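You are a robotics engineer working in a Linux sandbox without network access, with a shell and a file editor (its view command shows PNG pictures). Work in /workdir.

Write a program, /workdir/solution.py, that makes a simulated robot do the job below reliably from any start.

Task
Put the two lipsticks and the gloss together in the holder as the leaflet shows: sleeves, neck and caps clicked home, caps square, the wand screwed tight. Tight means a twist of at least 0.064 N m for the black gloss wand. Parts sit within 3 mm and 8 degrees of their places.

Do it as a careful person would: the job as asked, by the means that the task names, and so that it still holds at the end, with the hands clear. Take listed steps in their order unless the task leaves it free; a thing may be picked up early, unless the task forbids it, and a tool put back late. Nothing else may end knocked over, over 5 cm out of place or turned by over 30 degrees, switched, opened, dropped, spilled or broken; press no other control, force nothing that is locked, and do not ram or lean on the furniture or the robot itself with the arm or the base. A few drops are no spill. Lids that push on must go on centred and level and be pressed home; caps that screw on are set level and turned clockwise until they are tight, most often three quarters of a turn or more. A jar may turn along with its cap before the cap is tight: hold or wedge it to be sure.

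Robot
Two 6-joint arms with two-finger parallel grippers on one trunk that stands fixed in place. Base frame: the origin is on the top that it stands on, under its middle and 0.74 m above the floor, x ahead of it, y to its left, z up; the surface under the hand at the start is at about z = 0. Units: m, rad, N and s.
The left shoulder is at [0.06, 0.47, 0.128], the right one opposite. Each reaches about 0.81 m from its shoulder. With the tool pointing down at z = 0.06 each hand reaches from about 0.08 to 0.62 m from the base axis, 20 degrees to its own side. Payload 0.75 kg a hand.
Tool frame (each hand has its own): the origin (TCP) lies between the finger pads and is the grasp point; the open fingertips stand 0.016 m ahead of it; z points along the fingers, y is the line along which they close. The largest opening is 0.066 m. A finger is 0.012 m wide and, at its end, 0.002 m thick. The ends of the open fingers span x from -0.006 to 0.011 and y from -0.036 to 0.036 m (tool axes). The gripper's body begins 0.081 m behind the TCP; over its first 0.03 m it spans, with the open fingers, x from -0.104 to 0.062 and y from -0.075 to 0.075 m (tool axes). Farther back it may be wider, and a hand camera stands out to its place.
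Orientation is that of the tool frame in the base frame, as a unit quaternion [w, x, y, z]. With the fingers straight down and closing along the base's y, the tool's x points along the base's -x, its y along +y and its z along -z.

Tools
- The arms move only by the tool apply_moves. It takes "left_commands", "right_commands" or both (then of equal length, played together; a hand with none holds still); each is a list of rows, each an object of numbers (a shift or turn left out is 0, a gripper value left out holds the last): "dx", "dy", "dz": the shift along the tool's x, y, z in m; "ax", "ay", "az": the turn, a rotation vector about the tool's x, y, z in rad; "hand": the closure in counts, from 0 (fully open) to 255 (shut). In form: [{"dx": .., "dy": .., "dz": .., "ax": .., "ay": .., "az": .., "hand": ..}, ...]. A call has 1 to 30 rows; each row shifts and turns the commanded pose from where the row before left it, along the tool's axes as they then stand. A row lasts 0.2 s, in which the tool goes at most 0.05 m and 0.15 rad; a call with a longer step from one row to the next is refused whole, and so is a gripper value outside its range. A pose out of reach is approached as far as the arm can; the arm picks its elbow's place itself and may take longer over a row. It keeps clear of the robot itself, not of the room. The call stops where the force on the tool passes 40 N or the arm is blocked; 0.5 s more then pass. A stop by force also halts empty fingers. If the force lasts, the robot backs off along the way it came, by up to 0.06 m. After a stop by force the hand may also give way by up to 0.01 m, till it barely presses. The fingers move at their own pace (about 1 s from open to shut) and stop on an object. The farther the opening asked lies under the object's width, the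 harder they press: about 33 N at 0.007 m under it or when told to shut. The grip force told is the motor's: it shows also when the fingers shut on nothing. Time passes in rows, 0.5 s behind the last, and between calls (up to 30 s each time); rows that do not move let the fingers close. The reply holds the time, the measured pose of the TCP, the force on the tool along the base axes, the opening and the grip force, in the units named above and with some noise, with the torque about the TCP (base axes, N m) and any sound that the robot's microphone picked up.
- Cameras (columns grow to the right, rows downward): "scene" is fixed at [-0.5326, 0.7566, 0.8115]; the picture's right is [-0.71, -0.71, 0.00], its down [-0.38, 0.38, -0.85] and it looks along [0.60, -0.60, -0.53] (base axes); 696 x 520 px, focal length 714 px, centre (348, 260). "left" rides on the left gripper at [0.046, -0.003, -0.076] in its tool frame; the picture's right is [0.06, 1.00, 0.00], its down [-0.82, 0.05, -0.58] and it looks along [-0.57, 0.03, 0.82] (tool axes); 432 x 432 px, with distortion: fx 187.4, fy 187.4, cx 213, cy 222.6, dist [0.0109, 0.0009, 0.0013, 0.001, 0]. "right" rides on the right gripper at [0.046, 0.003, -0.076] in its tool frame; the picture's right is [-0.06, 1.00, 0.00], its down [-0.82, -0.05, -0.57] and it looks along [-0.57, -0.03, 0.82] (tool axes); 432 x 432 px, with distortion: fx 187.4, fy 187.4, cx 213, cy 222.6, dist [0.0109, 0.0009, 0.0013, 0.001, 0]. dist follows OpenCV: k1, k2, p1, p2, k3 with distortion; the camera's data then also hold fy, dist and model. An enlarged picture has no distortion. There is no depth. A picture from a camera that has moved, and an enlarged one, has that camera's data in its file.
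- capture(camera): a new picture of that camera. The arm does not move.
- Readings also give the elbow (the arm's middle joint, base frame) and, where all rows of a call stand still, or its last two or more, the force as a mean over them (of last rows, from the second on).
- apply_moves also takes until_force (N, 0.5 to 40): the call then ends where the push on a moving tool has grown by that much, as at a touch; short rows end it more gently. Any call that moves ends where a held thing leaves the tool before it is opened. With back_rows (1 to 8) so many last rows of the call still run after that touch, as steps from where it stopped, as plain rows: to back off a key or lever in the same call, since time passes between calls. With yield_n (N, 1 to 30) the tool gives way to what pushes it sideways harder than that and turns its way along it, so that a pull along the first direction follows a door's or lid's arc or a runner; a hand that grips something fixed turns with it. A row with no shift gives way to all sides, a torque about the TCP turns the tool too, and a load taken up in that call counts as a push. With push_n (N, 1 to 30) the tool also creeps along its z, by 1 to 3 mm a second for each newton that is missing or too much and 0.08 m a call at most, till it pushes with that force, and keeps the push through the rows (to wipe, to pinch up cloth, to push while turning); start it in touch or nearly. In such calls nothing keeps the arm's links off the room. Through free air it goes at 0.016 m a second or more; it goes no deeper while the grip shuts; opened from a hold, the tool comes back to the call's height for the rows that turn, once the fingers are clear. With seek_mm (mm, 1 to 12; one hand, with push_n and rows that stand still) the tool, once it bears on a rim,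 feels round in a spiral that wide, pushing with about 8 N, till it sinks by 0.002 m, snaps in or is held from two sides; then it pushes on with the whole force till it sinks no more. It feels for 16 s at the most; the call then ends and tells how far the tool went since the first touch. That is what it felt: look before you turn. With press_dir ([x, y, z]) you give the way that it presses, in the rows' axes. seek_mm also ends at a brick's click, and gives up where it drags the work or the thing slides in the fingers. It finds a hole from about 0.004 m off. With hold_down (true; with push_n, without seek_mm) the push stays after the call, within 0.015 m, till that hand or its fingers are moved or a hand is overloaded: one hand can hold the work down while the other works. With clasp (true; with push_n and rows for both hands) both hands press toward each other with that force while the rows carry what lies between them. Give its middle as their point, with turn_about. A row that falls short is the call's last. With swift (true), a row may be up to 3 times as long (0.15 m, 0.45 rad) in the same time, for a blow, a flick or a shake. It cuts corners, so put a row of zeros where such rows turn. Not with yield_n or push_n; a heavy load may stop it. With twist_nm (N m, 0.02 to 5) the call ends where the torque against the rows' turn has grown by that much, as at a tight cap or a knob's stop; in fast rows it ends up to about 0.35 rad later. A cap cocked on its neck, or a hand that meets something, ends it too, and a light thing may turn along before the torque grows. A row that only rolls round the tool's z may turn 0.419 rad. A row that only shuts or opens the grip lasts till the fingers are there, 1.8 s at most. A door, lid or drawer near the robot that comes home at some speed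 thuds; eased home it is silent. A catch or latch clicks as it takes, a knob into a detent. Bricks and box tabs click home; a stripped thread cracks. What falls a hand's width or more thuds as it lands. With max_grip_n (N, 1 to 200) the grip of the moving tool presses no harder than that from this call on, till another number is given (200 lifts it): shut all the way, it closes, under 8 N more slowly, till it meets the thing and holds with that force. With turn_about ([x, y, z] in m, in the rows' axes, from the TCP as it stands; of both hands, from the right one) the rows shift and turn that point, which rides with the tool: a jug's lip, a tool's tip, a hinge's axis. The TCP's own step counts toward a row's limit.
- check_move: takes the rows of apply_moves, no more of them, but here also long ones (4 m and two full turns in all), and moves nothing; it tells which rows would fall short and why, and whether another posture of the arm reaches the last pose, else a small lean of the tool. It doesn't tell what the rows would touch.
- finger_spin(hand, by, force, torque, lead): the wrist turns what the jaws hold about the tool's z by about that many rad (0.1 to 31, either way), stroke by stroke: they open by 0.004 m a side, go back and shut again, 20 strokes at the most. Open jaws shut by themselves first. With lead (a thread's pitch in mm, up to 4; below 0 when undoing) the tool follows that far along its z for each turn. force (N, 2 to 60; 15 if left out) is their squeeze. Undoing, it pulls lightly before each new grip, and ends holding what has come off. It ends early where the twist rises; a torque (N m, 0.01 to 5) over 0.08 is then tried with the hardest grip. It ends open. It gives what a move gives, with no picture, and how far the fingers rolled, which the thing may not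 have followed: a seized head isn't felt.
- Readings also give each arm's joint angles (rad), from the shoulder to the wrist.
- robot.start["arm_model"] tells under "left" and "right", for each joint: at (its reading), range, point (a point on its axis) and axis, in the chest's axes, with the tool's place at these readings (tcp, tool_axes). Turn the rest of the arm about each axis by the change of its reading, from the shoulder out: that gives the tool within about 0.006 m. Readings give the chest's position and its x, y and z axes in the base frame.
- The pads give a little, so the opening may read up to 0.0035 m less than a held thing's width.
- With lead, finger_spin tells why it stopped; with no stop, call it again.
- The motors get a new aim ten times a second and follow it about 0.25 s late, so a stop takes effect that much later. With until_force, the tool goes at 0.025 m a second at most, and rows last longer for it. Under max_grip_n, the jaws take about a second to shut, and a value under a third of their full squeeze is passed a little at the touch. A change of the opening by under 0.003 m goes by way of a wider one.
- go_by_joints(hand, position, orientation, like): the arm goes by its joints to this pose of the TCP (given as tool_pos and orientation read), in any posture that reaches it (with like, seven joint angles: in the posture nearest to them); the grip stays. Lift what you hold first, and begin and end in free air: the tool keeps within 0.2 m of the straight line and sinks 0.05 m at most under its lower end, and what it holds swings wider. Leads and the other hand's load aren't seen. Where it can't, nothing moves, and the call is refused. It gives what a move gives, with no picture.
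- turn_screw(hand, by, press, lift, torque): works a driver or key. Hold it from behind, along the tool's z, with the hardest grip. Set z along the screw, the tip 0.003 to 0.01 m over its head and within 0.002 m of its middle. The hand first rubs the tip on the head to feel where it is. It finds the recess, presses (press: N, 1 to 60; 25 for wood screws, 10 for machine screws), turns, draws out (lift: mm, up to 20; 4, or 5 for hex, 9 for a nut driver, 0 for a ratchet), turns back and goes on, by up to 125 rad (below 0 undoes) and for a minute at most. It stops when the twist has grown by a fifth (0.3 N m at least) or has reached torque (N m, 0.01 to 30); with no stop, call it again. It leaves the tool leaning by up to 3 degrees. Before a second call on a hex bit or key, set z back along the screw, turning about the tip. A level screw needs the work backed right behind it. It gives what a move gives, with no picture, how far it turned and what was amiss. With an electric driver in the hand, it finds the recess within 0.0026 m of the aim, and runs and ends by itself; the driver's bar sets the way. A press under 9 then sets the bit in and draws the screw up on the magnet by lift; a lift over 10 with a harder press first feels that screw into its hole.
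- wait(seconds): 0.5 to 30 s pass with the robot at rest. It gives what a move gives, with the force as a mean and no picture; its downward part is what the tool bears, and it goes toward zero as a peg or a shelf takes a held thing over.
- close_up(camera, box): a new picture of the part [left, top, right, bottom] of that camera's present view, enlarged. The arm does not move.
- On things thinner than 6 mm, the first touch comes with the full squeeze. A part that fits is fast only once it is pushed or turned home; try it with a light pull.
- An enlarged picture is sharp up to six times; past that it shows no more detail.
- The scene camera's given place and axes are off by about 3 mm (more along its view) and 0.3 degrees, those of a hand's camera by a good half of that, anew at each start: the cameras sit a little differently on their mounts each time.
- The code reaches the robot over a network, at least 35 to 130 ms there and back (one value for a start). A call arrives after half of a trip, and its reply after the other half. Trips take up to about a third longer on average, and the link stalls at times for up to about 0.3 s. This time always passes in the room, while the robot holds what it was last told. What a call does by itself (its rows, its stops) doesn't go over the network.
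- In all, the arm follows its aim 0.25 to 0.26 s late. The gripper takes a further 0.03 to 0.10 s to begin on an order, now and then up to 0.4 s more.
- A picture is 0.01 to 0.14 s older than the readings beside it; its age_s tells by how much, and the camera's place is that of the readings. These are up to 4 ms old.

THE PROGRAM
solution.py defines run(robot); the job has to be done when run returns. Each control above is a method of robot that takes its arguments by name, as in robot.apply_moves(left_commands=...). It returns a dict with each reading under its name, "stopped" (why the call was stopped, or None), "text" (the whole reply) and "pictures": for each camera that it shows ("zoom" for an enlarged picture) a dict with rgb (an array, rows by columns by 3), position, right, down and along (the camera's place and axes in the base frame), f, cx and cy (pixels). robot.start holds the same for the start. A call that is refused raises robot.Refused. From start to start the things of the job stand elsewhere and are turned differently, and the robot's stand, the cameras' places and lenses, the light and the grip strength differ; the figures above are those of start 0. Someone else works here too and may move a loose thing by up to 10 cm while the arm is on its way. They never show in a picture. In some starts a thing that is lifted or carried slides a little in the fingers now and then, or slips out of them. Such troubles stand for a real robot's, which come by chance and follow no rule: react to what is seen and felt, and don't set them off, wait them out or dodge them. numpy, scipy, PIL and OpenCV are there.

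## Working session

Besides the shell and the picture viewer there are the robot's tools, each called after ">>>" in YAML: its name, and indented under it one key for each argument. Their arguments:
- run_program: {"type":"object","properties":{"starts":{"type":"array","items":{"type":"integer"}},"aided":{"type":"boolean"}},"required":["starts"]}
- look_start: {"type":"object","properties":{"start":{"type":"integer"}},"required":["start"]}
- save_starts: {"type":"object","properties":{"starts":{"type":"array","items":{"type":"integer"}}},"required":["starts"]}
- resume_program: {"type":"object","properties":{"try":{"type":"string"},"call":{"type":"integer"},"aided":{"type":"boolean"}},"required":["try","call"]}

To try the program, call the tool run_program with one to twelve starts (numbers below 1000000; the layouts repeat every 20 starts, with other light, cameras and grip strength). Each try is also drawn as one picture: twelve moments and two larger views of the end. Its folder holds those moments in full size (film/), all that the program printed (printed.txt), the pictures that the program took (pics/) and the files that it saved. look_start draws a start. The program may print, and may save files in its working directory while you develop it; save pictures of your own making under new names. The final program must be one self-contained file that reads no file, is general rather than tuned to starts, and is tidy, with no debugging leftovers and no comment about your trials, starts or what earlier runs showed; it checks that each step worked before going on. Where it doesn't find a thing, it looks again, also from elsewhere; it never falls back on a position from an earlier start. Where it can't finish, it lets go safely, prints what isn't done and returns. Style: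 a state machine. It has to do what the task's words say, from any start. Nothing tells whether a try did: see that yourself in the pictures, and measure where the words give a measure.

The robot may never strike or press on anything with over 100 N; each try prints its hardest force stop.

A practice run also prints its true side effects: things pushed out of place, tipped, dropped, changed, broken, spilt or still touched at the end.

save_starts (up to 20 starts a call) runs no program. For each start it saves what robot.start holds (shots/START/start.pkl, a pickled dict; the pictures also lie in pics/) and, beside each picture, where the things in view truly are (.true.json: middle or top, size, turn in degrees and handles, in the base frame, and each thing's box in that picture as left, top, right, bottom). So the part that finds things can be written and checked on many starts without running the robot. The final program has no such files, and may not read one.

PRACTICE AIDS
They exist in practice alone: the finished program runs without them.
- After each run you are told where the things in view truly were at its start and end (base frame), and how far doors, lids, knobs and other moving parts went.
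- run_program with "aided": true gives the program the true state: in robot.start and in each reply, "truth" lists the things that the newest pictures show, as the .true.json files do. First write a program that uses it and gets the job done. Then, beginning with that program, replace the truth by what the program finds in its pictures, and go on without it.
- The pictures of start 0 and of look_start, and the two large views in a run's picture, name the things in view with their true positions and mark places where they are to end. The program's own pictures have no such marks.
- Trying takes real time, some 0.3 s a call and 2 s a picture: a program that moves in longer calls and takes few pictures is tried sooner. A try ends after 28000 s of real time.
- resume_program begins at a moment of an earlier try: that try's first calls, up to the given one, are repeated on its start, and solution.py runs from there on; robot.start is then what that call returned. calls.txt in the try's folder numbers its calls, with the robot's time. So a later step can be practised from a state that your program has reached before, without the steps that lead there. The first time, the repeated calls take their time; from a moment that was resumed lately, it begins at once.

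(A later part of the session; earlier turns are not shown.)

```bash
cd /workdir; cat src/c_vision.py src/d_calibration.py
```

```text
# ---------------------------------------------------------------------------- pictures

HUES = {  # lines through log(red / green), log(green / blue), once the board's green is at BOARD_HUE
    "ground": [(-0.2, 0.1), (0.12, 0.24), (0.19, 0.37)],
    "plain": [(0.0, 0.02), (0.04, 0.08)],
    "petal": [(0.22, 0.03), (0.42, 0.0), (0.62, -0.1)],
    "garnet": [(0.72, 0.02), (0.9, -0.13), (1.8, -0.45)],
    "coral": [(0.42, 0.32), (0.62, 0.5), (0.95, 1.0)],
    "gold": [(0.0, 0.55), (0.3, 0.65), (0.42, 1.4)],
}
BOARD_HUE = np.array(HUES["ground"][0])
HUE_ORIGIN, HUE_STEP = -0.6, 0.02


def hue_tables():
    """For each named colour, how likely it is over a grid of hues."""
    grid = HUE_ORIGIN + HUE_STEP * np.stack(np.meshgrid(np.arange(120), np.arange(120)), -1)
    nearness = {}
    for name, line in HUES.items():
        points = np.vstack([np.linspace(a, b, 25) for a, b in itertools.pairwise(line)])
        gap = np.linalg.norm(grid[:, :, None] - points, axis=3).min(2)
        nearness[name] = (0.04 ** 2 + gap ** 2) ** -2
    return {name: (value / sum(nearness.values())).astype(np.float32) for name, value in nearness.items()}


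HUE_TABLES = hue_tables()


class View:
    """A picture without distortion, with the pose of its camera."""

    def __init__(self, picture):
        self.focal = picture["f"]
        self.centre = np.array([picture["cx"], picture["cy"]]) - 0.5
        self.rgb = picture["rgb"]
        if picture.get("dist") is not None:
            lens = np.array([[self.focal, 0, self.centre[0]], [0, picture["fy"], self.centre[1]], [0, 0, 1]])
            ideal = np.diag([self.focal, self.focal, 1.0])
            ideal[:2, 2] = self.centre
            self.rgb = cv2.undistort(self.rgb, lens, np.asarray(picture["dist"]), None, ideal)
        u, _, vt = np.linalg.svd(np.stack([picture["right"], picture["down"], picture["along"]], 1))
        self.pose = pose(picture["position"], u @ vt)
        self.size = np.array(self.rgb.shape[1::-1])
        self.image = cv2.GaussianBlur(self.rgb.astype(np.float32) / 128, (0, 0), 0.6)
        self.hidden = np.zeros(self.rgb.shape[:2], np.uint8)
        self.cast = np.zeros(2)
        self.tints = {}

    def tint(self, colour):
        """How likely each pixel has a named colour."""
        if colour == "black" and colour not in self.tints:
            self.tints[colour] = self.tint("plain") * np.clip(3 - 4 * self.image.mean(2), 0, 1)
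        if colour not in self.tints:
            self.tints[colour] = sample(HUE_TABLES[colour], (hues_of(self.image) - self.cast - HUE_ORIGIN) / HUE_STEP)
        return self.tints[colour]

    @cached_property
    def grain(self):
        return grain_of(self.image)

    def from_frame(self, T):
        """The same view, with its pose told in the frame that has the pose T."""
        view = copy.copy(self)
        view.pose = inverse(T) @ self.pose
        return view

    def reduced(self, point, pixel):
        """The same view, with pixels of at least that size at a point."""
        scale = min(1, np.linalg.norm(self.pose[:3, 3] - point) / self.focal / pixel)
        view = copy.copy(self)
        view.image, view.hidden = (cv2.resize(layer, None, fx=scale, fy=scale, interpolation=cv2.INTER_AREA)
                                   for layer in (self.image, self.hidden))
        view.focal, view.centre, view.size = self.focal * scale, (self.centre + 0.5) * scale - 0.5, self.size * scale
        view.grain, view.tints = grain_of(view.image), {}
        return view

    def pixels(self, points):
        """Where points in the camera's frame show."""
        scale = self.focal / np.maximum(points[..., 2], 1e-3)
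        return np.stack([self.centre[k] + scale * points[..., k] for k in (0, 1)], -1)

    def project(self, points):
        return self.pixels(carry(inverse(self.pose), points))

    def ray(self, pixel):
        return self.pose[:3, :3] @ np.append((pixel - self.centre) / self.focal, 1)

    def on_level(self, pixel, height):
        ray = self.ray(pixel)
        return self.pose[:3, 3] + ray * (height - self.pose[2, 3]) / min(ray[2], -1e-3)

    def shows(self, pixels, border=2):
        wide, high = ((pixels[..., k] >= border) & (pixels[..., k] < self.size[k] - 1 - border) for k in (0, 1))
        return wide & high & (sample(self.hidden, pixels, cv2.INTER_NEAREST) == 0)

    def cover(self, mask, corners):
        """Marks the pixels of a convex body."""
        seen = carry(inverse(self.pose), corners)
        seen = seen[seen[:, 2] > 0.02]
        if len(seen) > 2:
            cv2.fillConvexPoly(mask, cv2.convexHull(np.clip(self.pixels(seen), -8000, 8000).astype(np.int32)), 1)

    def hide(self, bodies, margin):
        """Marks the pixels of convex bodies as hidden, and widens all that is hidden by so many pixels."""
        for corners in bodies:
            self.cover(self.hidden, corners)
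        self.hidden = cv2.dilate(self.hidden, cv2.getStructuringElement(cv2.MORPH_ELLIPSE, (2 * margin + 1,) * 2))

    def hide_fingers(self, camera_in_tool, opening, margin, bodies=()):
        """Marks the pixels of the hand's own fingers, and of other bodies, as hidden."""
        self.hidden[:] = 0
        to_camera = inverse(camera_in_tool)
        finger = np.vstack([finger_section(back, opening) for back in (0, 30, 52, 66)])
        root = np.array([[x, opening / 2 / MM + y, z] for x, z in ((33, -42), (33, -60), (-25, -70))
                         for y in (6, 60)]) * MM
        for points, mirror in itertools.product((finger, root), (1, -1)):
            seen = carry(to_camera, points * (1, mirror, 1))
            corners = np.clip(self.pixels(seen), -8000, 8000).astype(np.int32)
            cv2.fillConvexPoly(self.hidden, cv2.convexHull(corners), 1)
        self.hide(bodies, int(margin * self.focal / 0.1 + 1.5))


def hues_of(image):
    return -np.diff(np.log(image + 0.04), axis=-1)


def grain_of(image, blur=1.4):
    """The edges' strength, up to 1, as a vector at twice the angle of their normal."""
    image = np.sqrt(cv2.GaussianBlur(image, (0, 0), 0.5) + 0.03)
    x, y = cv2.Sobel(image, -1, 1, 0) / 8, cv2.Sobel(image, -1, 0, 1) / 8
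    xx, yy, xy = dot(x, x), dot(y, y), dot(x, y)
    strength = xx + yy + 0.012 ** 2
    return cv2.GaussianBlur(np.dstack([(xx - yy) / strength, 2 * xy / strength]), (0, 0), blur)


def sample(image, pixels, method=cv2.INTER_LINEAR):
    """The image's values at an array of pixels."""
    flat = np.asarray(pixels, np.float32).reshape(-1, 2)
    grid = np.resize(flat, (len(flat) // 1024 + 1, 1024, 2)) if len(flat) else np.zeros((1, 1, 2), np.float32)
    values = cv2.remap(image, grid, None, method, borderMode=cv2.BORDER_REPLICATE)
    return values.reshape(-1, *image.shape[2:])[:len(flat)].reshape(np.shape(pixels)[:-1] + image.shape[2:])


class Match:
    """The edges of a shape, each tied to the best edge in the picture within reach pixels."""

    def __init__(self, view, shape, T, reach, masked=True):
        self.view = view
        points, tangents, contrast = shape.edges(inverse(T)[:3, 3], reach > 8)
        seen = carry(T, points)
        pixels = view.pixels(seen)
        inside = (seen[:, 2] > 0.03) & ((pixels > 3) & (pixels < view.size - 4)).all(1)
        if masked:
            inside &= view.shows(pixels)
        points, tangents, pixels = points[inside], tangents[inside], pixels[inside]
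        along = unit(view.pixels(carry(T, points + MM * tangents)) - pixels)
        normals = np.stack([-along[:, 1], along[:, 0]], 1)
        steps = np.arange(-reach - 1, reach + 1.1, 0.5)
        line = pixels[:, None] + steps[:, None] * normals[:, None]
        profile = sum(sample(view.image, line + k * along[:, None], cv2.INTER_CUBIC) for k in (-1, 0, 1)) / 3
        change = profile[:, :-4] - profile[:, 4:]
        strength = np.linalg.norm(change, axis=2) if contrast is None else (change * contrast[inside, None]).sum(2)
        peaks = (strength[:, 1:-1] >= strength[:, :-2]) & (strength[:, 1:-1] > strength[:, 2:])
        if masked:
            peaks &= view.shows(line[:, 3:-3])
        merit = peaks * strength[:, 1:-1] * np.exp(-0.5 * (steps[3:-3] / (0.8 * reach)) ** 2)
        best = merit.argmax(1) + 1
        before, peak, after = (strength[np.arange(len(best)), best + k] for k in (-1, 0, 1))
        offset = steps[best + 2] + 0.25 * (before - after) / np.minimum(before - 2 * peak + after, -1e-6)
        found = (merit.max(1) > 0.02) & (peak > 0.04)
        self.expected = len(points)
        self.points, self.normals = points[found], normals[found]
        self.targets = (pixels + offset[:, None] * normals)[found]

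    def misses(self, T):
        return ((self.targets - self.view.pixels(carry(T, self.points))) * self.normals).sum(1)

    def agreement(self, T):
        """The share of the expected edges that lie where the pose puts them."""
        return (np.abs(self.misses(T)) < 1.2).sum() / max(self.expected, 20)


def adjust(match, place, x, prior, reaches, noise=1.0):
    """Fits the numbers x so that the poses place(x) put the matched edges where they show.

    match(poses, reach) ties the edges to the picture; prior is the mean and information of x.
    Returns x, its information and each match's agreement.
    """
    mean, known = prior
    for reach in reaches:
        matches = match(place(x), reach)

        def misses(y):
            return np.concatenate([m.misses(T) for m, T in zip(matches, place(y))])

        miss = misses(x)
        slopes = np.stack([miss - misses(x + 1e-5 * e) for e in np.eye(len(x))], 1) / 1e-5
        step = np.zeros(len(x))
        for scale in (0.6, 0.35, 0.25, 0.25):
            weights = (1 + ((miss - slopes @ step) / (scale * reach)) ** 2) ** -2 / (noise * reach / 3) ** 2
            information = known + slopes.T @ (slopes * weights[:, None])
            step = np.linalg.solve(information, slopes.T @ (weights * miss) + known @ (mean - x))
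        x = x + step
    return x, information, [m.agreement(T) for m, T in zip(matches, place(x))]


def about_zero(*doubts):
    """A prior for adjust: numbers near zero, each with its doubt."""
    return np.zeros(len(doubts)), np.diag(np.array(doubts) ** -2.0)


def greenness(view):
    """1 on the board's green, -1 on other colours and 0 where it is too dark or hidden to tell."""
    red, green, blue = np.moveaxis(np.log(view.image + 0.05), 2, 0)
    lit = (view.image.max(2) > 0.42) & (view.hidden == 0)
    return (np.clip((green - red - 0.07) / 0.04, -1, 1) * lit).astype(np.float32)


def find_board(views):
    """The x, y and yaw at which the board best covers the green in the views."""
    cell = 4 * MM
    grid = np.stack(np.meshgrid(np.arange(-0.1, 0.75, cell), np.arange(-0.6, 0.6, cell), [BOARD_TOP],
                                indexing="ij"), -1)[:, :, 0]
    evidence = np.zeros(grid.shape[:2], np.float32)
    for view in views:
        pixels = view.project(grid)
        evidence += sample(greenness(view), pixels) * view.shows(pixels)
    span = np.arange(-75, 76) * cell
    local = np.stack(np.meshgrid(span[30:-30], span, [0], indexing="ij"), -1)[:, :, 0]
    best = (-np.inf,)
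    for yaw in np.arange(-20, 21, 2) * DEG:
        turned = np.abs(local @ about_z(yaw))[..., :2]
        on_board = (turned < BOARD_SLAB[1][:2]).all(-1) & (turned > HOLDER_BLOCK[1][:2]).any(-1)
        scores = cv2.matchTemplate(evidence, on_board.astype(np.float32), cv2.TM_CCORR)
        _, score, _, (column, row) = cv2.minMaxLoc(scores)
        best = max(best, (score, *grid[row + 45, column + 75, :2], yaw))
    return np.array(best[1:])


# ---------------------------------------------------------------------------- calibration

ARM_DOUBT = np.r_[np.array([1.2, 0.6, 0.8, 2.2, 1.5, 2.2]) * DEG,  # joint offsets
                  np.array([0.08, 0.3, 0.8, 0.8]) * DEG,  # bending per N m, shoulder to wrist
                  [1.6 * MM] * 3, [0.2 * DEG] * 3]  # the camera's seat
VIEW_DOUBT = np.r_[[0.35 * MM] * 3, [0.07 * DEG] * 3]
USUAL_LOAD = np.array([6.0, 3.6, 0, 0])
BOARD_SAMPLES = np.array(list(itertools.product(np.linspace(-0.11, 0.11, 8), np.linspace(-0.26, 0.26, 18), [BOARD_TOP])))


class Calibration:
    """A running estimate of the board's and the holder's places and of both arms' errors."""

    BOARD, HOLDER = np.arange(3), np.arange(3, 6)
    ARMS = {"left": np.arange(6, 22), "right": np.arange(22, 38)}

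    def __init__(self):
        self.x = np.zeros(38)
        self.covariance = np.diag(np.r_[np.ones(6), ARM_DOUBT, ARM_DOUBT] ** 2)
        self.greens = {name: [] for name in self.ARMS}

    @property
    def board(self):
        return flat_pose(*self.x[self.BOARD])

    @property
    def holder(self):
        return flat_pose(*self.x[self.HOLDER])

    def errors(self, arm):
        return self.x[self.ARMS[arm.name]]

    def place_board(self, place):
        """Starts anew from a rough place of the board, with the holder on it."""
        self.x[self.BOARD] = place
        self.x[self.HOLDER] = *carry(self.board, HOLDER_ON_BOARD)[:2], place[2]
        self.covariance[:6] = self.covariance[:, :6] = 0
        self.loosen(10 * MM)

    def loosen(self, shift):
        """Allows for a move of the board by about that much."""
        doubt = np.diag([shift, shift, shift / 0.25]) ** 2
        self.covariance[:6, :6] += np.kron([[1, 1], [1, 1.001]], doubt)

    @staticmethod
    def true_tool(arm, q, errors):
        bending = np.r_[0, errors[6:10] * (arm.linkage.weight(q)[1:5] - USUAL_LOAD), 0]
        return arm.linkage.tool(q + errors[:6] + bending)

    def update(self, arm, view, q, bodies):
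        """Learns from a picture taken at the joint readings q and sets the view's pose.

        Returns how well the board's and the holder's edges agree with the picture.
        """
        used = np.r_[self.BOARD, self.HOLDER, self.ARMS[arm.name]]
        mean = np.r_[self.x[used], np.zeros(6)]
        doubt = self.covariance[np.ix_(used, used)]
        known = np.diag(np.r_[np.zeros(len(used)), VIEW_DOUBT ** -2])
        known[:-6, :-6] = np.linalg.inv(doubt)
        shapes = (BOARD, HOLDER, finger_drawing(arm.opening))

        def camera(x):
            return nudged(self.true_tool(arm, q, x[6:22]) @ nudged(arm.mount, x[16:22]), x[22:])

        def place(x):
            seen = inverse(camera(x))
            return seen @ flat_pose(*x[:3]), seen @ flat_pose(*x[3:6]), inverse(nudged(arm.mount, x[16:22]))

        def match(poses, reach):
            return [Match(view, BOARD, poses[0], reach), Match(view, HOLDER, poses[1], reach),
                    Match(view, shapes[2], poses[2], min(reach, 8), masked=False)]

        def middle(x):
            return view.pixels(carry(place(x)[1], HOLDER_TOP * UP))

        slopes = np.stack([middle(mean + 1e-5 * e) - middle(mean) for e in np.eye(len(mean))], 1) / 1e-5
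        spread = np.sqrt(np.trace(slopes @ np.linalg.solve(known, slopes.T)))
        reaches = [r for r in (30, 24, 18, 14, 10) if r < 3 * spread] + [7, 5, 4, 3, 3]
        view.pose = camera(mean)
        view.hide_fingers(nudged(arm.mount, mean[16:22]), arm.opening, 2.5 * MM, bodies)
        x, information, agreement = adjust(match, place, mean, (mean, known), reaches)
        view.pose = camera(x)
        gain = self.covariance[:, used] @ known[:-6, :-6]
        self.x = self.x + gain @ (x - mean)[:-6]
        self.covariance -= gain @ (doubt - np.linalg.inv(information)[:-6, :-6]) @ gain.T
        view.hide_fingers(nudged(arm.mount, x[16:22]), arm.opening, 0.5 * MM)
        self.balance(view, self.greens[arm.name])
        return agreement

    def balance(self, view, greens):
        """Sets a view's colour cast from the board's green in that camera's pictures so far."""
        pixels = view.project(carry(self.board, BOARD_SAMPLES))
        pixels = pixels[view.shows(pixels) & (sample(greenness(view), pixels) > 0)]
        greens.extend(hues_of(sample(view.image, pixels)))
        if greens:
            view.cast = np.median(greens, 0) - BOARD_HUE
```

```bash
cd /workdir; cat src/e_arm.py src/f_scene.py
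```

```text
# ---------------------------------------------------------------------------- arms

SAG = np.array([0, 0.2, 0.1, 0.5, 0.25, 0]) * DEG  # per N m of the arm's weight
FRICTION = np.array([0.16, 0.42, 0.38, 0.12, 0.21, 0.12]) * DEG
LOAD_FRICTION = np.array([0, 0.105, 0, 0, 0, 0]) * DEG  # per N m
STIFFNESS = np.array([55, 265, 227, 10.4, 37, 10.4])  # N m per rad
FINE = 0.12 * DEG  # a joint is not driven against its friction for less
SCATTER = 0.25 * DEG  # of where a joint comes to rest
PICTURE_SIZE = 432


class Stopped(Exception):
    """The robot ended a move early."""


class Arm:
    """One arm, steered in true poses, with its joints' sag and friction allowed for."""

    def __init__(self, robot, name, calibration, sounds):
        self.robot, self.name, self.calibration, self.sounds = robot, name, calibration, sounds
        model = robot.start["arm_model"][name]
        chest = np.array(robot.start["chest position"])
        self.linkage = Linkage(np.round(chest, 3) + model["point"][1])
        self.side = np.sign(self.linkage.shoulder[1])
        u, _, vt = np.linalg.svd(np.array(model["tool_axes"]).T)
        self.lens = View(robot.start["pictures"][name])
        self.mount = inverse(pose(chest + model["tcp"], u @ vt)) @ self.lens.pose
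        self.trim = np.eye(4)  # what the last picture showed beyond the calibration
        self.failures = []  # joint angles at which a move went wrong
        self.read(robot.start)
        self.anchor()

    def read(self, reply):
        w, *xyz = reply[f"{self.name}_orientation"]
        self.q = self.linkage.joints(pose(reply[f"{self.name}_tool_pos"], Rotation.from_quat([*xyz, w]).as_matrix()))
        self.opening = reply[f"{self.name}_width"]
        self.sounds += re.findall(r"snap|pop", str(reply.get("heard", "")))

    def anchor(self):
        """Takes note that the robot now holds the arm where it is."""
        self.aim = self.q - self.rest_band(self.q)[0]

    @property
    def tool(self):
        return self.trim @ self.calibration.true_tool(self, self.q, self.calibration.errors(self))

    @property
    def offsets(self):
        return self.calibration.errors(self)[:6]

    @property
    def camera_in_tool(self):
        return nudged(self.mount, self.calibration.errors(self)[10:])

    def joints(self, T):
        """The readings at which the tool truly has that pose."""
        q = self.linkage.joints(inverse(self.trim) @ T) - self.offsets
        q[1:5] -= self.calibration.errors(self)[6:10] * (self.linkage.weight(q)[1:5] - USUAL_LOAD)
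        return q

    def rest_band(self, q):
        """The middle and half width of the range, off their aim, in which the joints come to rest."""
        load = self.linkage.weight(q)
        return SAG * load, FRICTION + LOAD_FRICTION * np.abs(load)

    def rows_to(self, aim):
        """The rows that take the commanded pose to that of these joint angles."""
        for count in itertools.count(int(np.abs(aim - self.aim).max() / 0.145) + 1):
            poses = self.linkage.tool(np.linspace(self.aim, aim, count + 1))
            steps = inverse(poses[:-1]) @ poses[1:]
            steps = np.c_[steps[:, :3, 3], turn_vector(steps[:, :3, :3])]
            if (np.linalg.norm(steps.reshape(-1, 2, 3), axis=2) < (0.049, 0.148)).all():
                self.aim = aim
                return [dict(zip(("dx", "dy", "dz", "ax", "ay", "az"), step)) for step in steps.tolist()]

    def send(self, rows, **options):
        for k in range(0, len(rows), 30):
            reply = self.robot.apply_moves(**{f"{self.name}_commands": rows[k:k + 30]}, **options)
            self.read(reply)
            if reply["stopped"] or "out of reach" in reply["text"]:
                self.anchor()
                raise Stopped(reply["stopped"] or "a pose is out of reach")

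    def follow(self, path, learn=True):
        """Runs through a list of joint readings, and learns from where it ends."""
        rows, last, expected, lean = [], self.q, self.q, 0
        for q in path:
            sag, friction = self.rest_band(q)
            lean = np.clip(lean + (q - last) / FINE, -1, 1)
            aim = q - sag + friction * lean
            expected = np.clip(expected, aim + sag - friction, aim + sag + friction)
            rows += self.rows_to(aim)
            last = q
        self.send(rows)
        if learn:
            miss = self.q - expected
            self.aim = self.aim + miss - 0.65 * miss.clip(-SCATTER, SCATTER)

    def move(self, goal, step=0.012):
        """Goes to a pose in a straight line, easing in and out."""
        start = self.tool
        swing = np.linalg.norm(turn_vector(start[:3, :3].T @ goal[:3, :3]))
        count = int(1.5 * max(distance(start, goal) / step, swing / 0.12)) + 1
        shares = (1 - np.cos(np.linspace(0, np.pi, count + 1)[1:])) / 2
        self.follow([self.joints(between(start, goal, share)) for share in shares])

    def eased(self, path, step=0.04):
        """Joint readings along a path, one for each row, easing in and out."""
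        path = np.array(path)
        shifts = np.linalg.norm(np.diff(self.linkage.tool(path)[:, :3, 3], axis=0), axis=1)
        rows = np.r_[0, np.maximum(shifts / step, np.abs(np.diff(path, axis=0)).max(1) / 0.12).cumsum()]
        shares = np.linspace(0, 1, int(np.ceil(1.25 * rows[-1])) + 1)[1:]
        shares -= np.sin(2 * np.pi * shares) / (8 * np.pi)
        return np.stack([np.interp(shares * rows[-1], rows, column) for column in path.T], 1)

    def miss(self, goal, point):
        """How far a point of the hand, or one a finger's length from it, is off its place."""
        error = inverse(goal) @ self.tool
        return max(np.linalg.norm(carry(error, point) - point), 0.05 * np.linalg.norm(turn_vector(error[:3, :3])))

    def settle(self, goal, tolerance, point=FINGER_TIP, tries=3):
        """Corrects the pose in free air till a point of the hand is that near to its place."""
        for _ in range(tries):
            if self.miss(goal, point) > tolerance:
                self.follow([self.joints(goal)])

    def press(self, point, force):
        """Adds a downward force at a point of the hand, without shifting the hand sideways."""
        self.send(self.rows_to(self.aim + self.linkage.torques(self.q, point, -force * UP) / STIFFNESS))

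    def rest(self):
        """Takes the drive off the joints, so that they do not creep on."""
        self.follow([self.q], learn=False)

    def feel_for_hole(self, way):
        """Feels round on the rim that the held part bears on, and pushes it that way where it passes."""
        self.read(self.robot.apply_moves(**{f"{self.name}_commands": [{"dz": 0}] * 5}, push_n=12, seek_mm=3,
                                         press_dir=(way @ self.tool[:3, :3]).tolist()))
        self.anchor()

    def roll(self, angle, count, **options):
        """Turns the wrist alone, clockwise, in so many rows; false if a twist given as an option ends that."""
        self.aim = self.aim + self.linkage.sense * angle * np.eye(6)[5]
        try:
            self.send([{"az": angle / count}] * count, **options)
        except Stopped as stop:
            if "torque grew" not in str(stop):
                raise
            return False
        return True

    def set_opening(self, opening, force=200):
        self.send([{"hand": int(round(255 * np.clip(1 - opening / FULL_OPENING, 0, 1)))}], max_grip_n=force)

    def photograph(self, bodies, box=(0, 0, PICTURE_SIZE, PICTURE_SIZE)):
        """A view from the hand's camera, placed by the board where the bodies don't hide it."""
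        view = View(self.robot.close_up(camera=self.name, box=[int(b) for b in box])["pictures"]["zoom"])
        return self.place_view(view, bodies)

    def place_view(self, view, bodies=()):
        q = self.linkage.joints(view.pose @ inverse(self.mount))
        view.agreement = self.calibration.update(self, view, q, bodies)
        view.board = self.calibration.board
        self.trim = view.pose @ inverse(self.calibration.true_tool(self, q, self.calibration.errors(self)) @ self.camera_in_tool)
        return view

    def zoom_at(self, points, bodies, least=36):
        """An enlarged view of some points, of at least so many pixels round them."""
        pixels = self.lens.pixels(carry(inverse(self.tool @ self.camera_in_tool), points))
        half = int(np.clip(np.ptp(pixels, axis=0).max() / 2 + least / 3, least, 120))
        middle = ((pixels.min(0) + pixels.max(0)) // 2).clip(half, PICTURE_SIZE - half)
        return self.photograph(bodies, (*(middle - half), *(middle + half)))


# ---------------------------------------------------------------------------- the scene

CELL = 3 * MM
POSTS = [(0, 0, 0.052, 0.11), (0, 0, 0.025, 0.6),  # the robot's trunk and shoulders: x, y, radius and height
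         *((0.06, y, radius, height) for y in (0.47, -0.47) for radius, height in ((0.105, 0.01), (0.072, 0.2)))]
CLUTTER_HEIGHT = 35 * MM
COLOURLESS = ("plain", "black")
SEATS = {  # in mm: the height of a part's foot in its seat, and how far it goes down to get there
    CASE: (18, 12), TUBE: (18, 12), SLEEVE: (24, 18), BULLET: (52, 20), CAP: (42, 46), NECK: (76, 8), WAND: (38, 60)}
CLICKING = (SLEEVE, CAP, NECK)
WAND_STAND = pose(np.array([80, -215, 16]) * MM)


@dataclass(eq=False)
class Part:
    name: str
    solid: Solid
    colour: str
    pocket: int  # counted from the holder's middle toward its left
    pose: np.ndarray = None  # of its foot, None while it is held or lost
    views: list = field(default_factory=list)  # those that show it at this pose
    rival: np.ndarray = None  # a pose with the ends changed over that the views allow as well
    socket: np.ndarray = None  # the pose of the socket that it stands in, if any

    @property
    def middle(self):
        return carry(self.pose, self.solid.middle)

    @property
    def hull(self):
        return carry(self.pose, self.solid.hull)

    @property
    def depth(self):
        """How far it goes into or over what is under it."""
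        return SEATS[self.solid][1] * MM

    @property
    def sunk(self):
        """How much of it its socket hides."""
        return {CAP: 0, WAND: WAND.sections[-1, 0]}.get(self.solid, self.depth)

    def put(self, T, socket=None):
        self.pose, self.views, self.rival, self.socket = T, [], None, socket


def leaflet_parts():
    """The parts, in the leaflet's order."""
    return [Part("garnet case", CASE, "garnet", 1), Part("petal case", CASE, "petal", 0),
            Part("gloss tube", TUBE, "coral", -1),
            Part("gold sleeve", SLEEVE, "gold", 1), Part("silver sleeve", SLEEVE, "plain", 0),
            Part("garnet bullet", BULLET, "garnet", 1), Part("petal bullet", BULLET, "petal", 0),
            Part("garnet cap", CAP, "garnet", 1), Part("petal cap", CAP, "petal", 0),
            Part("wiper neck", NECK, "plain", -1), Part("gloss wand", WAND, "black", -1)]


def box_clearance(box, points):
    T, half = box
    gap = np.abs(carry(inverse(T), points)) - half
    return np.linalg.norm(np.maximum(gap, 0), axis=-1) + np.minimum(gap.max(-1), 0)


def post_clearance(points):
    return np.min([np.maximum(np.hypot(points[..., 0] - x, points[..., 1] - y) - radius, points[..., 2] - height)
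                   for x, y, radius, height in POSTS], 0)


class Scene:
    """The fixed things on the table and the parts' last known places."""

    def __init__(self, calibration, parts):
        self.calibration, self.parts = calibration, parts
        self.leaflet = None
        self.clutter = np.zeros(2), np.ones((1, 1))

    @property
    def blocks(self):
        board, holder = self.calibration.board, self.calibration.holder
        return [(board @ T, half) for T, half in [BOARD_SLAB, *BOARD_BLOCKS]] + [(holder @ HOLDER_BLOCK[0], HOLDER_BLOCK[1])]

    def floor(self, points):
        """The height of the table, the board or a block under points."""
        x, y = points[..., 0].copy(), points[..., 1].copy()
        level = np.zeros(x.shape)
        for T, half in self.blocks:
            wide, long = (np.abs(a * x + b * y + c) < size for (a, b, _, c), size in zip(inverse(T), half[:2]))
            level[wide & long] = 2 * half[2]
        return level

    def leaflet_clearance(self, points):
        x, y, z = np.moveaxis(carry(inverse(self.leaflet), points), -1, 0)
        before = (LEAFLET_LEAN * z - x) / np.hypot(1, LEAFLET_LEAN)
        return np.maximum(np.maximum(before, np.abs(y) - LEAFLET_WIDTH / 2), z - LEAFLET_HEIGHT)

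    def clutter_gap(self, points):
        """How far points lie, seen from above, from the large things beside the board."""
        corner, gaps = self.clutter
        return sample(gaps, (points[..., 1::-1] - corner[::-1]) / CELL)

    def others(self, part=None):
        return [other for other in self.parts if other is not part and other.pose is not None]

    def clearance(self, points, skip=None, floor=True):
        """How far points lie from all things but the skipped part; the clutter is soft and never quite in the way."""
        gaps = [self.leaflet_clearance(points), post_clearance(points)]
        gaps += [box_clearance(box, points) for box in self.blocks[not floor:]] + [points[..., 2]] * floor
        gaps += [part.solid.clearance(carry(inverse(part.pose), points)) for part in self.others(skip)]
        gaps += [np.maximum(self.clutter_gap(points), points[..., 2] - CLUTTER_HEIGHT).clip(2 * MM)]
        return np.min(gaps, 0)

    def seat(self, part):
        return self.calibration.holder @ pose((0, part.pocket * POCKET_PITCH * MM, SEATS[part.solid][0] * MM))

    def in_seat(self, part, T):
        """Whether the part, at that pose, is at least half way into its seat."""
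        return distance(T, self.seat(part)) < part.depth / 2

    def vacant(self, part, T):
        """Whether the part can have that pose without lying in another thing."""
        core = carry(T, part.solid.core)
        return min(self.leaflet_clearance(core).min(), post_clearance(core * (1, 1, 0)).min()) > 0 and all(
            other.solid.clearance(carry(inverse(other.pose), core)).min() > 0
            and part.solid.clearance(carry(inverse(T) @ other.pose, other.solid.core)).min() > 0
            for other in self.others(part))

    def lookalikes(self, view, colour):
        """The pixels of fixed things that share a part's colour."""
        mask = np.zeros(view.hidden.shape, np.uint8)
        view.cover(mask, carry(self.leaflet, [z * LEAFLET_SLOPE + (0, y, 0) for z in np.linspace(0, LEAFLET_HEIGHT, 6)
                                              for y in np.linspace(-0.5, 0.5, 9) * LEAFLET_WIDTH]))
        for x, y, radius, height in POSTS if colour in COLOURLESS else []:
            view.cover(mask, np.vstack([radius * compass(12) + (x, y, z) for z in (0, min(height, 0.12))]))
        labels = self.calibration.holder @ HOLDER_LABELS[0], HOLDER_LABELS[1]
        for T, half in self.blocks[1:] if colour == "plain" else [labels]:
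            view.cover(mask, carry(T, BOX_CORNERS * half))
        return cv2.dilate(mask, np.ones((5, 5), np.uint8))

    def rested(self, solid, poses):
        """The poses moved up or down till the solid lies on what is under it."""
        points = carry_each(poses, solid.hull)
        poses = poses.copy()
        poses[:, 2, 3] += (self.floor(points) - points[..., 2]).max(1)
        return poses

    def find_leaflet(self, views):
        """Places the leaflet by the border between its paper and the table."""
        board = self.calibration.board
        border = LEAFLET.rows[:, :3]
        inward = 3 * MM * np.where(LEAFLET.rows[:, 3:4] == 0, LEAFLET_SLOPE, -np.sign(border) * (0, 1, 0))

        def contrast(place):
            T = board @ flat_pose(*place)
            total = 0
            for view in views:
                inside, outside = view.project(carry(T, [border + inward, border - inward]))
                paper = sample(view.tint("plain"), inside) * sample(view.tint("ground"), outside)
                total += (paper * view.shows(inside)).sum()
            return total

        place = (0.15, 0, 0)
        for xs, ys, yaws in ((np.arange(-0.03, 0.12, 0.003), [0], np.arange(-6, 7, 1.5) * DEG),
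                             ([0], np.arange(-0.2, 0.2, 0.004), [0])):
            along = about_z(place[2])[:2, :2]
            place = max((place + np.r_[along @ (x, y), yaw] for x in xs for y in ys for yaw in yaws), key=contrast)
        start = board @ flat_pose(*place)
        x, _, _ = adjust(lambda poses, reach: [Match(v, LEAFLET, T, reach) for v, T in zip(views, poses)],
                         lambda x: [inverse(v.pose) @ start @ flat_pose(*x) for v in views],
                         np.zeros(3), about_zero(5 * MM, 5 * MM, 2 * DEG), (6, 4, 3))
        self.leaflet = start @ flat_pose(*x)
```

```bash
cd /workdir; cat src/g_finding.py
```

```text
# ---------------------------------------------------------------------------- finding parts

LEVELS = np.arange(5, 75, 6) * MM
LEAST_LIKENESS = {"plain": 0.1, "black": 0.2, "gold": 0.2, "petal": 0.25, "garnet": 0.25, "coral": 0.25}
SURE_MARGIN, FAIR_MARGIN = 30, 15  # by how much one way round must explain the views better than another
LEEWAY = 8 * MM  # how far from its last place a part is looked for
SPREAD = np.r_[[1.5 * MM] * 3, 3 * DEG, 3 * DEG, 6 * DEG]


def likeness(solid, colour, poses, views):
    """How well each pose explains the views' edges and colours, in mm of edge, and the length of edge seen."""
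    total, length = np.zeros(len(poses)), np.zeros(len(poses))
    for view in views:
        seen = inverse(view.pose) @ poses
        points, tangents, weights, outer = solid.outline(-np.einsum("nij,ni->nj", seen[:, :3, :3], seen[:, :3, 3]))
        points, tangents = carry_each(seen, points), tangents @ seen[:, :3, :3].transpose(0, 2, 1)
        pixels, core = view.pixels(points), view.pixels(carry_each(seen, solid.core))
        x, y = np.moveaxis(unit(tangents[..., :2] - points[..., :2] / points[..., 2:] * tangents[..., 2:]), 2, 0)
        grain = sample(view.grain, pixels)
        edge = grain[..., 0] * (y * y - x * x) - 2 * grain[..., 1] * x * y
        across = np.stack([-y, x], 2)
        across *= np.sign(dot(across, pixels - core.mean(1, keepdims=True)))[..., None]
        across *= 1.5 + 0.8 * MM * view.focal / np.maximum(points[..., 2:], 0.03)
        tint = view.tint(colour)
        border = sample(tint, pixels - across) - sample(tint, pixels + across)
        filling = sample(tint, core).mean(1, keepdims=True)
        weights = weights * view.shows(pixels) / MM
        total += (weights * (edge - 0.3 + outer * (0.4 * border + 0.5 * filling - 0.15))).sum(1)
        length += weights.sum(1)
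    return total, length


def moved(solid, poses, steps):
    """The poses shifted, and turned about the solid's middle, along the base axes."""
    turns = Rotation.from_rotvec(steps[:, 3:]).as_matrix() @ poses[:, :3, :3]
    return pose(carry_each(poses, solid.middle[None])[:, 0] + steps[:, :3] - turns @ solid.middle, turns)


def climb(solid, colour, poses, views, spread, settle=None):
    """A random search for the likeliest pose near some poses: its likeness per mm of edge, and the pose."""
    random = np.random.default_rng(0)
    for scale in (1, 1, 0.7, 0.5, 0.3, 0.2):
        best = poses[np.argsort(-likeness(solid, colour, poses, views)[0])[:8]]
        steps = random.normal(size=(120, 6)) * scale * spread
        steps[:len(best)] = 0
        poses = moved(solid, np.resize(best, (120, 4, 4)), steps)
        poses = settle(solid, poses) if settle else poses
    total, length = likeness(solid, colour, poses, views)
    k = total.argmax()
    return total[k] / (length[k] + 60), poses[k]


def fit(solid, T, views, doubts, start=None):
    """The pose near T whose edges lie on those in the views; the fit begins at start."""
    start = T if start is None else start
    step = np.r_[carry(start, solid.middle) - carry(T, solid.middle), turn_vector(start[:3, :3] @ T[:3, :3].T)]

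    def place(x):
        return moved(solid, T[None], x[None])[0]

    step, _, _ = adjust(lambda poses, reach: [Match(view, solid, P, reach) for view, P in zip(views, poses)],
                        lambda x: [inverse(view.pose) @ place(x) for view in views],
                        step, about_zero(*doubts), (5, 4, 3), noise=1.5)
    return place(step)


def facing(views, point, count=8):
    """The views that show a point largest."""
    showing = [view for view in views if view.shows(view.project(point), -20)] or views[:1]
    return sorted(showing, key=lambda view: np.linalg.norm(view.pose[:3, 3] - point) / view.focal)[:count]


def at_rest(solid, T):
    """The pose turned onto the nearest way of resting on a level face, and the angle that this takes."""
    up = T[2, :3]
    tilt = solid.rests[np.abs(solid.rests - np.arccos(np.clip(up[2], -1, 1))).argmin()]
    side = np.arctan2(up[1], up[0])
    side -= wrapped(side, np.pi / 2) * solid.square
    level = T[:3, :3] @ about_z(side) @ about_y(tilt) @ UP
    angle = angle_between(level, UP)
    return moved(solid, T[None], np.r_[0, 0, 0, angle * unit(np.cross(level, UP))][None])[0], angle


def reversals(solid, T):
    """The pose, and the others in which the solid fills about the same space."""
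    turns = [np.eye(3), about_y(np.pi)]
    if solid.square and solid.length < 1.2 * solid.width:
        turns += [about_z(k * np.pi / 2) @ about_y(np.pi / 2) for k in range(4)]
    if solid.slant:
        turns = [R @ about_z(k * np.pi / 4) for R in turns for k in range(8)]
    return np.array([T @ pose(solid.middle - R @ solid.middle, R) for R in turns])


def levelled(scene, solid, T):
    """A loose solid's pose, set level if it nearly is, and the doubts about it."""
    level, angle = at_rest(solid, T)
    if angle > 8 * DEG:
        return T, np.r_[[2 * MM] * 3, [4 * DEG] * 3]
    return scene.rested(solid, level[None])[0], np.r_[2 * MM, 2 * MM, 0.3 * MM, 0.5 * DEG, 0.5 * DEG, 6 * DEG]


def ways_round(scene, part, T, views):
    """A loose part's reversals, each fitted to the views, and how well each explains them."""
    T, doubts = levelled(scene, part.solid, T)
    options = np.array([fit(part.solid, option, views, doubts) for option in scene.rested(part.solid, reversals(part.solid, T))])
    scores = np.zeros(len(options))
    for view in views:
        own = np.array([fit(part.solid, option, [view], np.r_[[0.7 * MM] * 3, [DEG] * 3]) for option in options])
        scores += likeness(part.solid, part.colour, own, [view.reduced(T[:3, 3], 0.55 * MM)])[0]
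    return options, scores


def place_part(scene, part, T, views):
    """Sets a loose part's pose from a rough one and the views of it, telling its ends apart where they allow."""
    options, scores = ways_round(scene, part, T, views)
    scores -= FAIR_MARGIN * (options[:, 2, 2] < -0.9)
    best = scores.argmax()
    rivals = np.where(options[:, :3, 2] @ options[best, :3, 2] < 0.7, scores, -np.inf)
    part.pose, part.views = options[best], views
    part.rival = options[rivals.argmax()] if scores[best] - rivals.max() < SURE_MARGIN else None


def reversed_in(scene, part, view):
    """Whether a view plainly shows a loose part another way round; if so, its pose is set right."""
    options, scores = ways_round(scene, part, part.pose, [view])
    other = options[:, :3, 2] @ part.pose[:3, 2] < 0.7
    plain = scores[other].max() > scores[~other].max() + FAIR_MARGIN
    if plain:
        part.put(options[scores.argmax()])
    return plain


def in_socket(part, socket, views):
    """The likeness and the pose of a part that stands in a socket or on its mouth."""
    solid, spins = part.solid.above(part.sunk - MM), HEADINGS[::2] if part.solid.slant else [0]
    poses = np.array([socket @ pose(z * UP, about_z(spin)) for z in np.arange(-4 * MM, part.depth + MM, MM) for spin in spins])
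    score, T = climb(solid, part.colour, poses, views, SPREAD * (0.4, 0.4, 0.4, 0.1, 0.1, 0.5))
    rise = T[2, 3] - socket[2, 3]
    upright = pose(socket[:3, 3] + rise * (rise > 6 * MM) * UP, about_z(np.arctan2(T[1, 0], T[0, 0])))
    return score, fit(solid, upright, views, np.r_[0.8 * MM, 0.8 * MM, 1.5 * MM, DEG, DEG, 5 * DEG], T)


def refind(scene, part, views):
    """Corrects a part's pose by fresh views; false if they do not show it about there."""
    if part.socket is None:
        shifts = np.linspace(-0.75, 0.75, 7) * LEEWAY
        poses = np.array([shifted(part.pose, (x, y, 0)) for x in shifts for y in shifts])
        score, T = climb(part.solid, part.colour, poses, views, SPREAD, scene.rested)
        level, doubts = levelled(scene, part.solid, pose(T[:3, 3], between(part.pose, T, 0.5)[:3, :3]))
        T = fit(part.solid, level, views, doubts, T)
    else:
        score, T = in_socket(part, part.socket, views)
    shift = np.linalg.norm((carry(T, part.solid.middle) - part.middle)[:2])
    part.pose = T
    return score > LEAST_LIKENESS[part.colour] and shift < LEEWAY


def seen_hold(part, hold, tool, views):
    """The part's pose in the tool frame, as the hand's own view and one from the side show it."""
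    views = [view.from_frame(tool) for view in views]
    doubts = np.r_[1.5 * MM, 0.2 * MM, 1.0 * MM, 0.5 * DEG, 3 * DEG, 0.5 * DEG]
    _, kept = climb(part.solid, part.colour, hold[None], views, np.r_[MM, 0, 1.5 * MM, 0, DEG, 0])
    kept = fit(part.solid, hold, views, doubts, kept)
    tilts = np.outer(np.arange(-40, 41, 2) * DEG, (0, 1, 0))
    swung = np.array([pose(PAD, turn(tilt)) @ pose(-PAD) @ hold for tilt in tilts])
    _, slid = climb(part.solid, part.colour, swung, views, np.r_[2 * MM, 0, 3 * MM, 0, 2 * DEG, 0])
    slid = fit(part.solid, slid, views, doubts * (2, 1, 4, 1, 2, 1))
    scores, lengths = likeness(part.solid, part.colour, np.array([kept, slid]), views)
    return slid if scores[1] > scores[0] + 0.15 * lengths[0] else kept


def peaks(values, places, spacing, least, count):
    """The places of the highest local maxima."""
    top = (values == ndimage.maximum_filter(values, spacing)) & (values > least)
    return places[top][np.argsort(-values[top])[:count]]


class Search:
    """Looks for lost parts in a set of views, within a box on the table."""

    def __init__(self, scene, views, low, high, colours):
        self.scene, self.views = scene, views
        self.grid = np.stack(np.meshgrid(np.arange(low[0], high[0], CELL), np.arange(low[1], high[1], CELL), LEVELS,
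                                         indexing="ij"), -1)
        free = (self.grid[..., 2] > scene.floor(self.grid) + 2 * MM) & (scene.leaflet_clearance(self.grid) > 0)
        for part in scene.others():
            free &= part.solid.clearance(carry(inverse(part.pose), self.grid)) > 3 * MM
        self.volumes = {colour: free * volume for colour, volume in self.vote(sorted({"plain", *colours}))}

    def vote(self, colours):
        """Each colour with the share of the views that show it in each cell."""
        votes, voters = np.zeros((2, len(colours), *self.grid.shape[:3]), np.float32)
        for view in self.views:
            pixels = view.project(self.grid)
            shown = view.shows(pixels)
            for k, colour in enumerate(colours):
                fixed = self.scene.lookalikes(view, colour)
                view.tint(colour)[fixed > 0] = 0
                votes[k][shown] += sample(view.tint(colour), pixels[shown])
                voters[k][shown] += 1 - 0.75 * sample(fixed, pixels[shown])
        return zip(colours, votes / (voters + 0.5))

    def colour_spots(self, colour):
        """The places where a colour gathers, the likeliest first."""
        columns = ndimage.gaussian_filter(self.volumes[colour], (1, 1, 0.5)).max(2)
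        return peaks(ndimage.white_tophat(columns, 13), self.grid[:, :, 0], 7, 0.12, 10)

    def ring_spots(self, solid):
        """The places where a ring shows at the height of a standing solid's top."""
        low, high = self.grid[0, 0, 0], self.grid[-1, -1, 0]
        tops = np.stack(np.meshgrid(np.arange(low[0], high[0], MM), np.arange(low[1], high[1], MM), [0.0]), -1)[:, :, 0]
        tops[..., 2] = np.minimum(self.scene.floor(tops), BOARD_TOP) + solid.length
        votes, voters = 0, 0.5
        for view in self.views:
            pixels = view.project(tops)
            shown = view.shows(pixels)[..., None]
            votes, voters = votes + shown * grain_of(sample(view.image, pixels), 0.7), voters + shown
        x, y = np.meshgrid(np.arange(-10, 11), np.arange(-10, 11))
        band = np.exp(-(np.hypot(x, y) - solid.sections[-1, 2] / 2 / MM + 0.5) ** 2)
        rings = sum(cv2.filter2D((votes / voters)[..., k], -1, wave(2 * np.arctan2(y, x)) * band / band.sum())
                    for k, wave in enumerate((np.cos, np.sin)))
        return peaks(rings, tops, 15, 0.15, 5)

    def poses_over(self, part, spot):
        """Poses in which the part covers a spot and much of its colour, standing, leaning or lying."""
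        solid, count = part.solid, 6000
        random = np.random.default_rng(0)
        tilts = random.choice([0, 0, 0, 28, 68, 90, 90, 90, 90, 110, 180], count) * DEG
        turns = about_z(random.uniform(0, 2 * np.pi, count)) @ about_y(tilts)
        pins = solid.core[random.integers(len(solid.core), size=count)]
        places = spot - (turns @ pins[..., None])[..., 0] + random.normal(size=(count, 3)) * 2 * MM
        poses = self.scene.rested(solid, pose(places, turns))
        cells = (carry_each(poses, solid.core) - self.grid[0, 0, 0]) / (CELL, CELL, LEVELS[1] - LEVELS[0])
        filling = ndimage.map_coordinates(self.volumes[part.colour], np.moveaxis(cells, 2, 0), order=1).mean(1)
        return poses[np.argsort(-filling)[:400]]

    def candidates(self, part):
        """The poses that the part may have, each after its likeness."""
        starts = [self.poses_over(part, spot) for spot in self.colour_spots(part.colour)]
        if not part.solid.square:
            starts += [pose(top - part.solid.length * UP)[None] for top in self.ring_spots(part.solid)]
        return [climb(part.solid, part.colour, poses, facing(self.views, carry(poses[0], part.solid.middle)),
                      SPREAD, self.scene.rested) for poses in starts]

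    def oddness(self, part, T):
        """What to take off the likeness of a pose on a block or on clutter, which can mimic a part."""
        core = carry(T, part.solid.core)
        on_clutter = part.colour in COLOURLESS and self.scene.clutter_gap(core).mean() < 6 * MM
        return 0.2 * (self.scene.floor(core).mean() > 2 * BOARD_TOP) + 0.25 * on_clutter

    def map_clutter(self):
        """Notes the large things beside the board: the cloth and the robot's own feet."""
        large = ndimage.grey_opening(ndimage.median_filter(self.volumes["plain"][:, :, 0], 3), 9) > 0.35
        large[0, 0] = True
        gaps = ndimage.distance_transform_edt(~large) - ndimage.distance_transform_edt(large)
        self.scene.clutter = self.grid[0, 0, 0, :2], gaps * CELL

    def locate(self, parts):
        """Gives each of the parts the likeliest pose that no other part takes up; the first may be in its seat."""
        found = [(score - self.oddness(part, T), T, part, None) for part in parts for score, T in self.candidates(part)]
        for part in parts[:1]:
            seat = self.scene.seat(part)
            found.append((*in_socket(part, seat, facing(self.views, carry(seat, part.solid.middle))), part, seat))
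        for score, T, part, socket in sorted(found, key=lambda candidate: -candidate[0]):
            if part.pose is None and score > LEAST_LIKENESS[part.colour]:
                if socket is not None:
                    part.put(T, socket)
                elif self.scene.vacant(part, T):
                    place_part(self.scene, part, T, facing(self.views, carry(T, part.solid.middle), 6))
```

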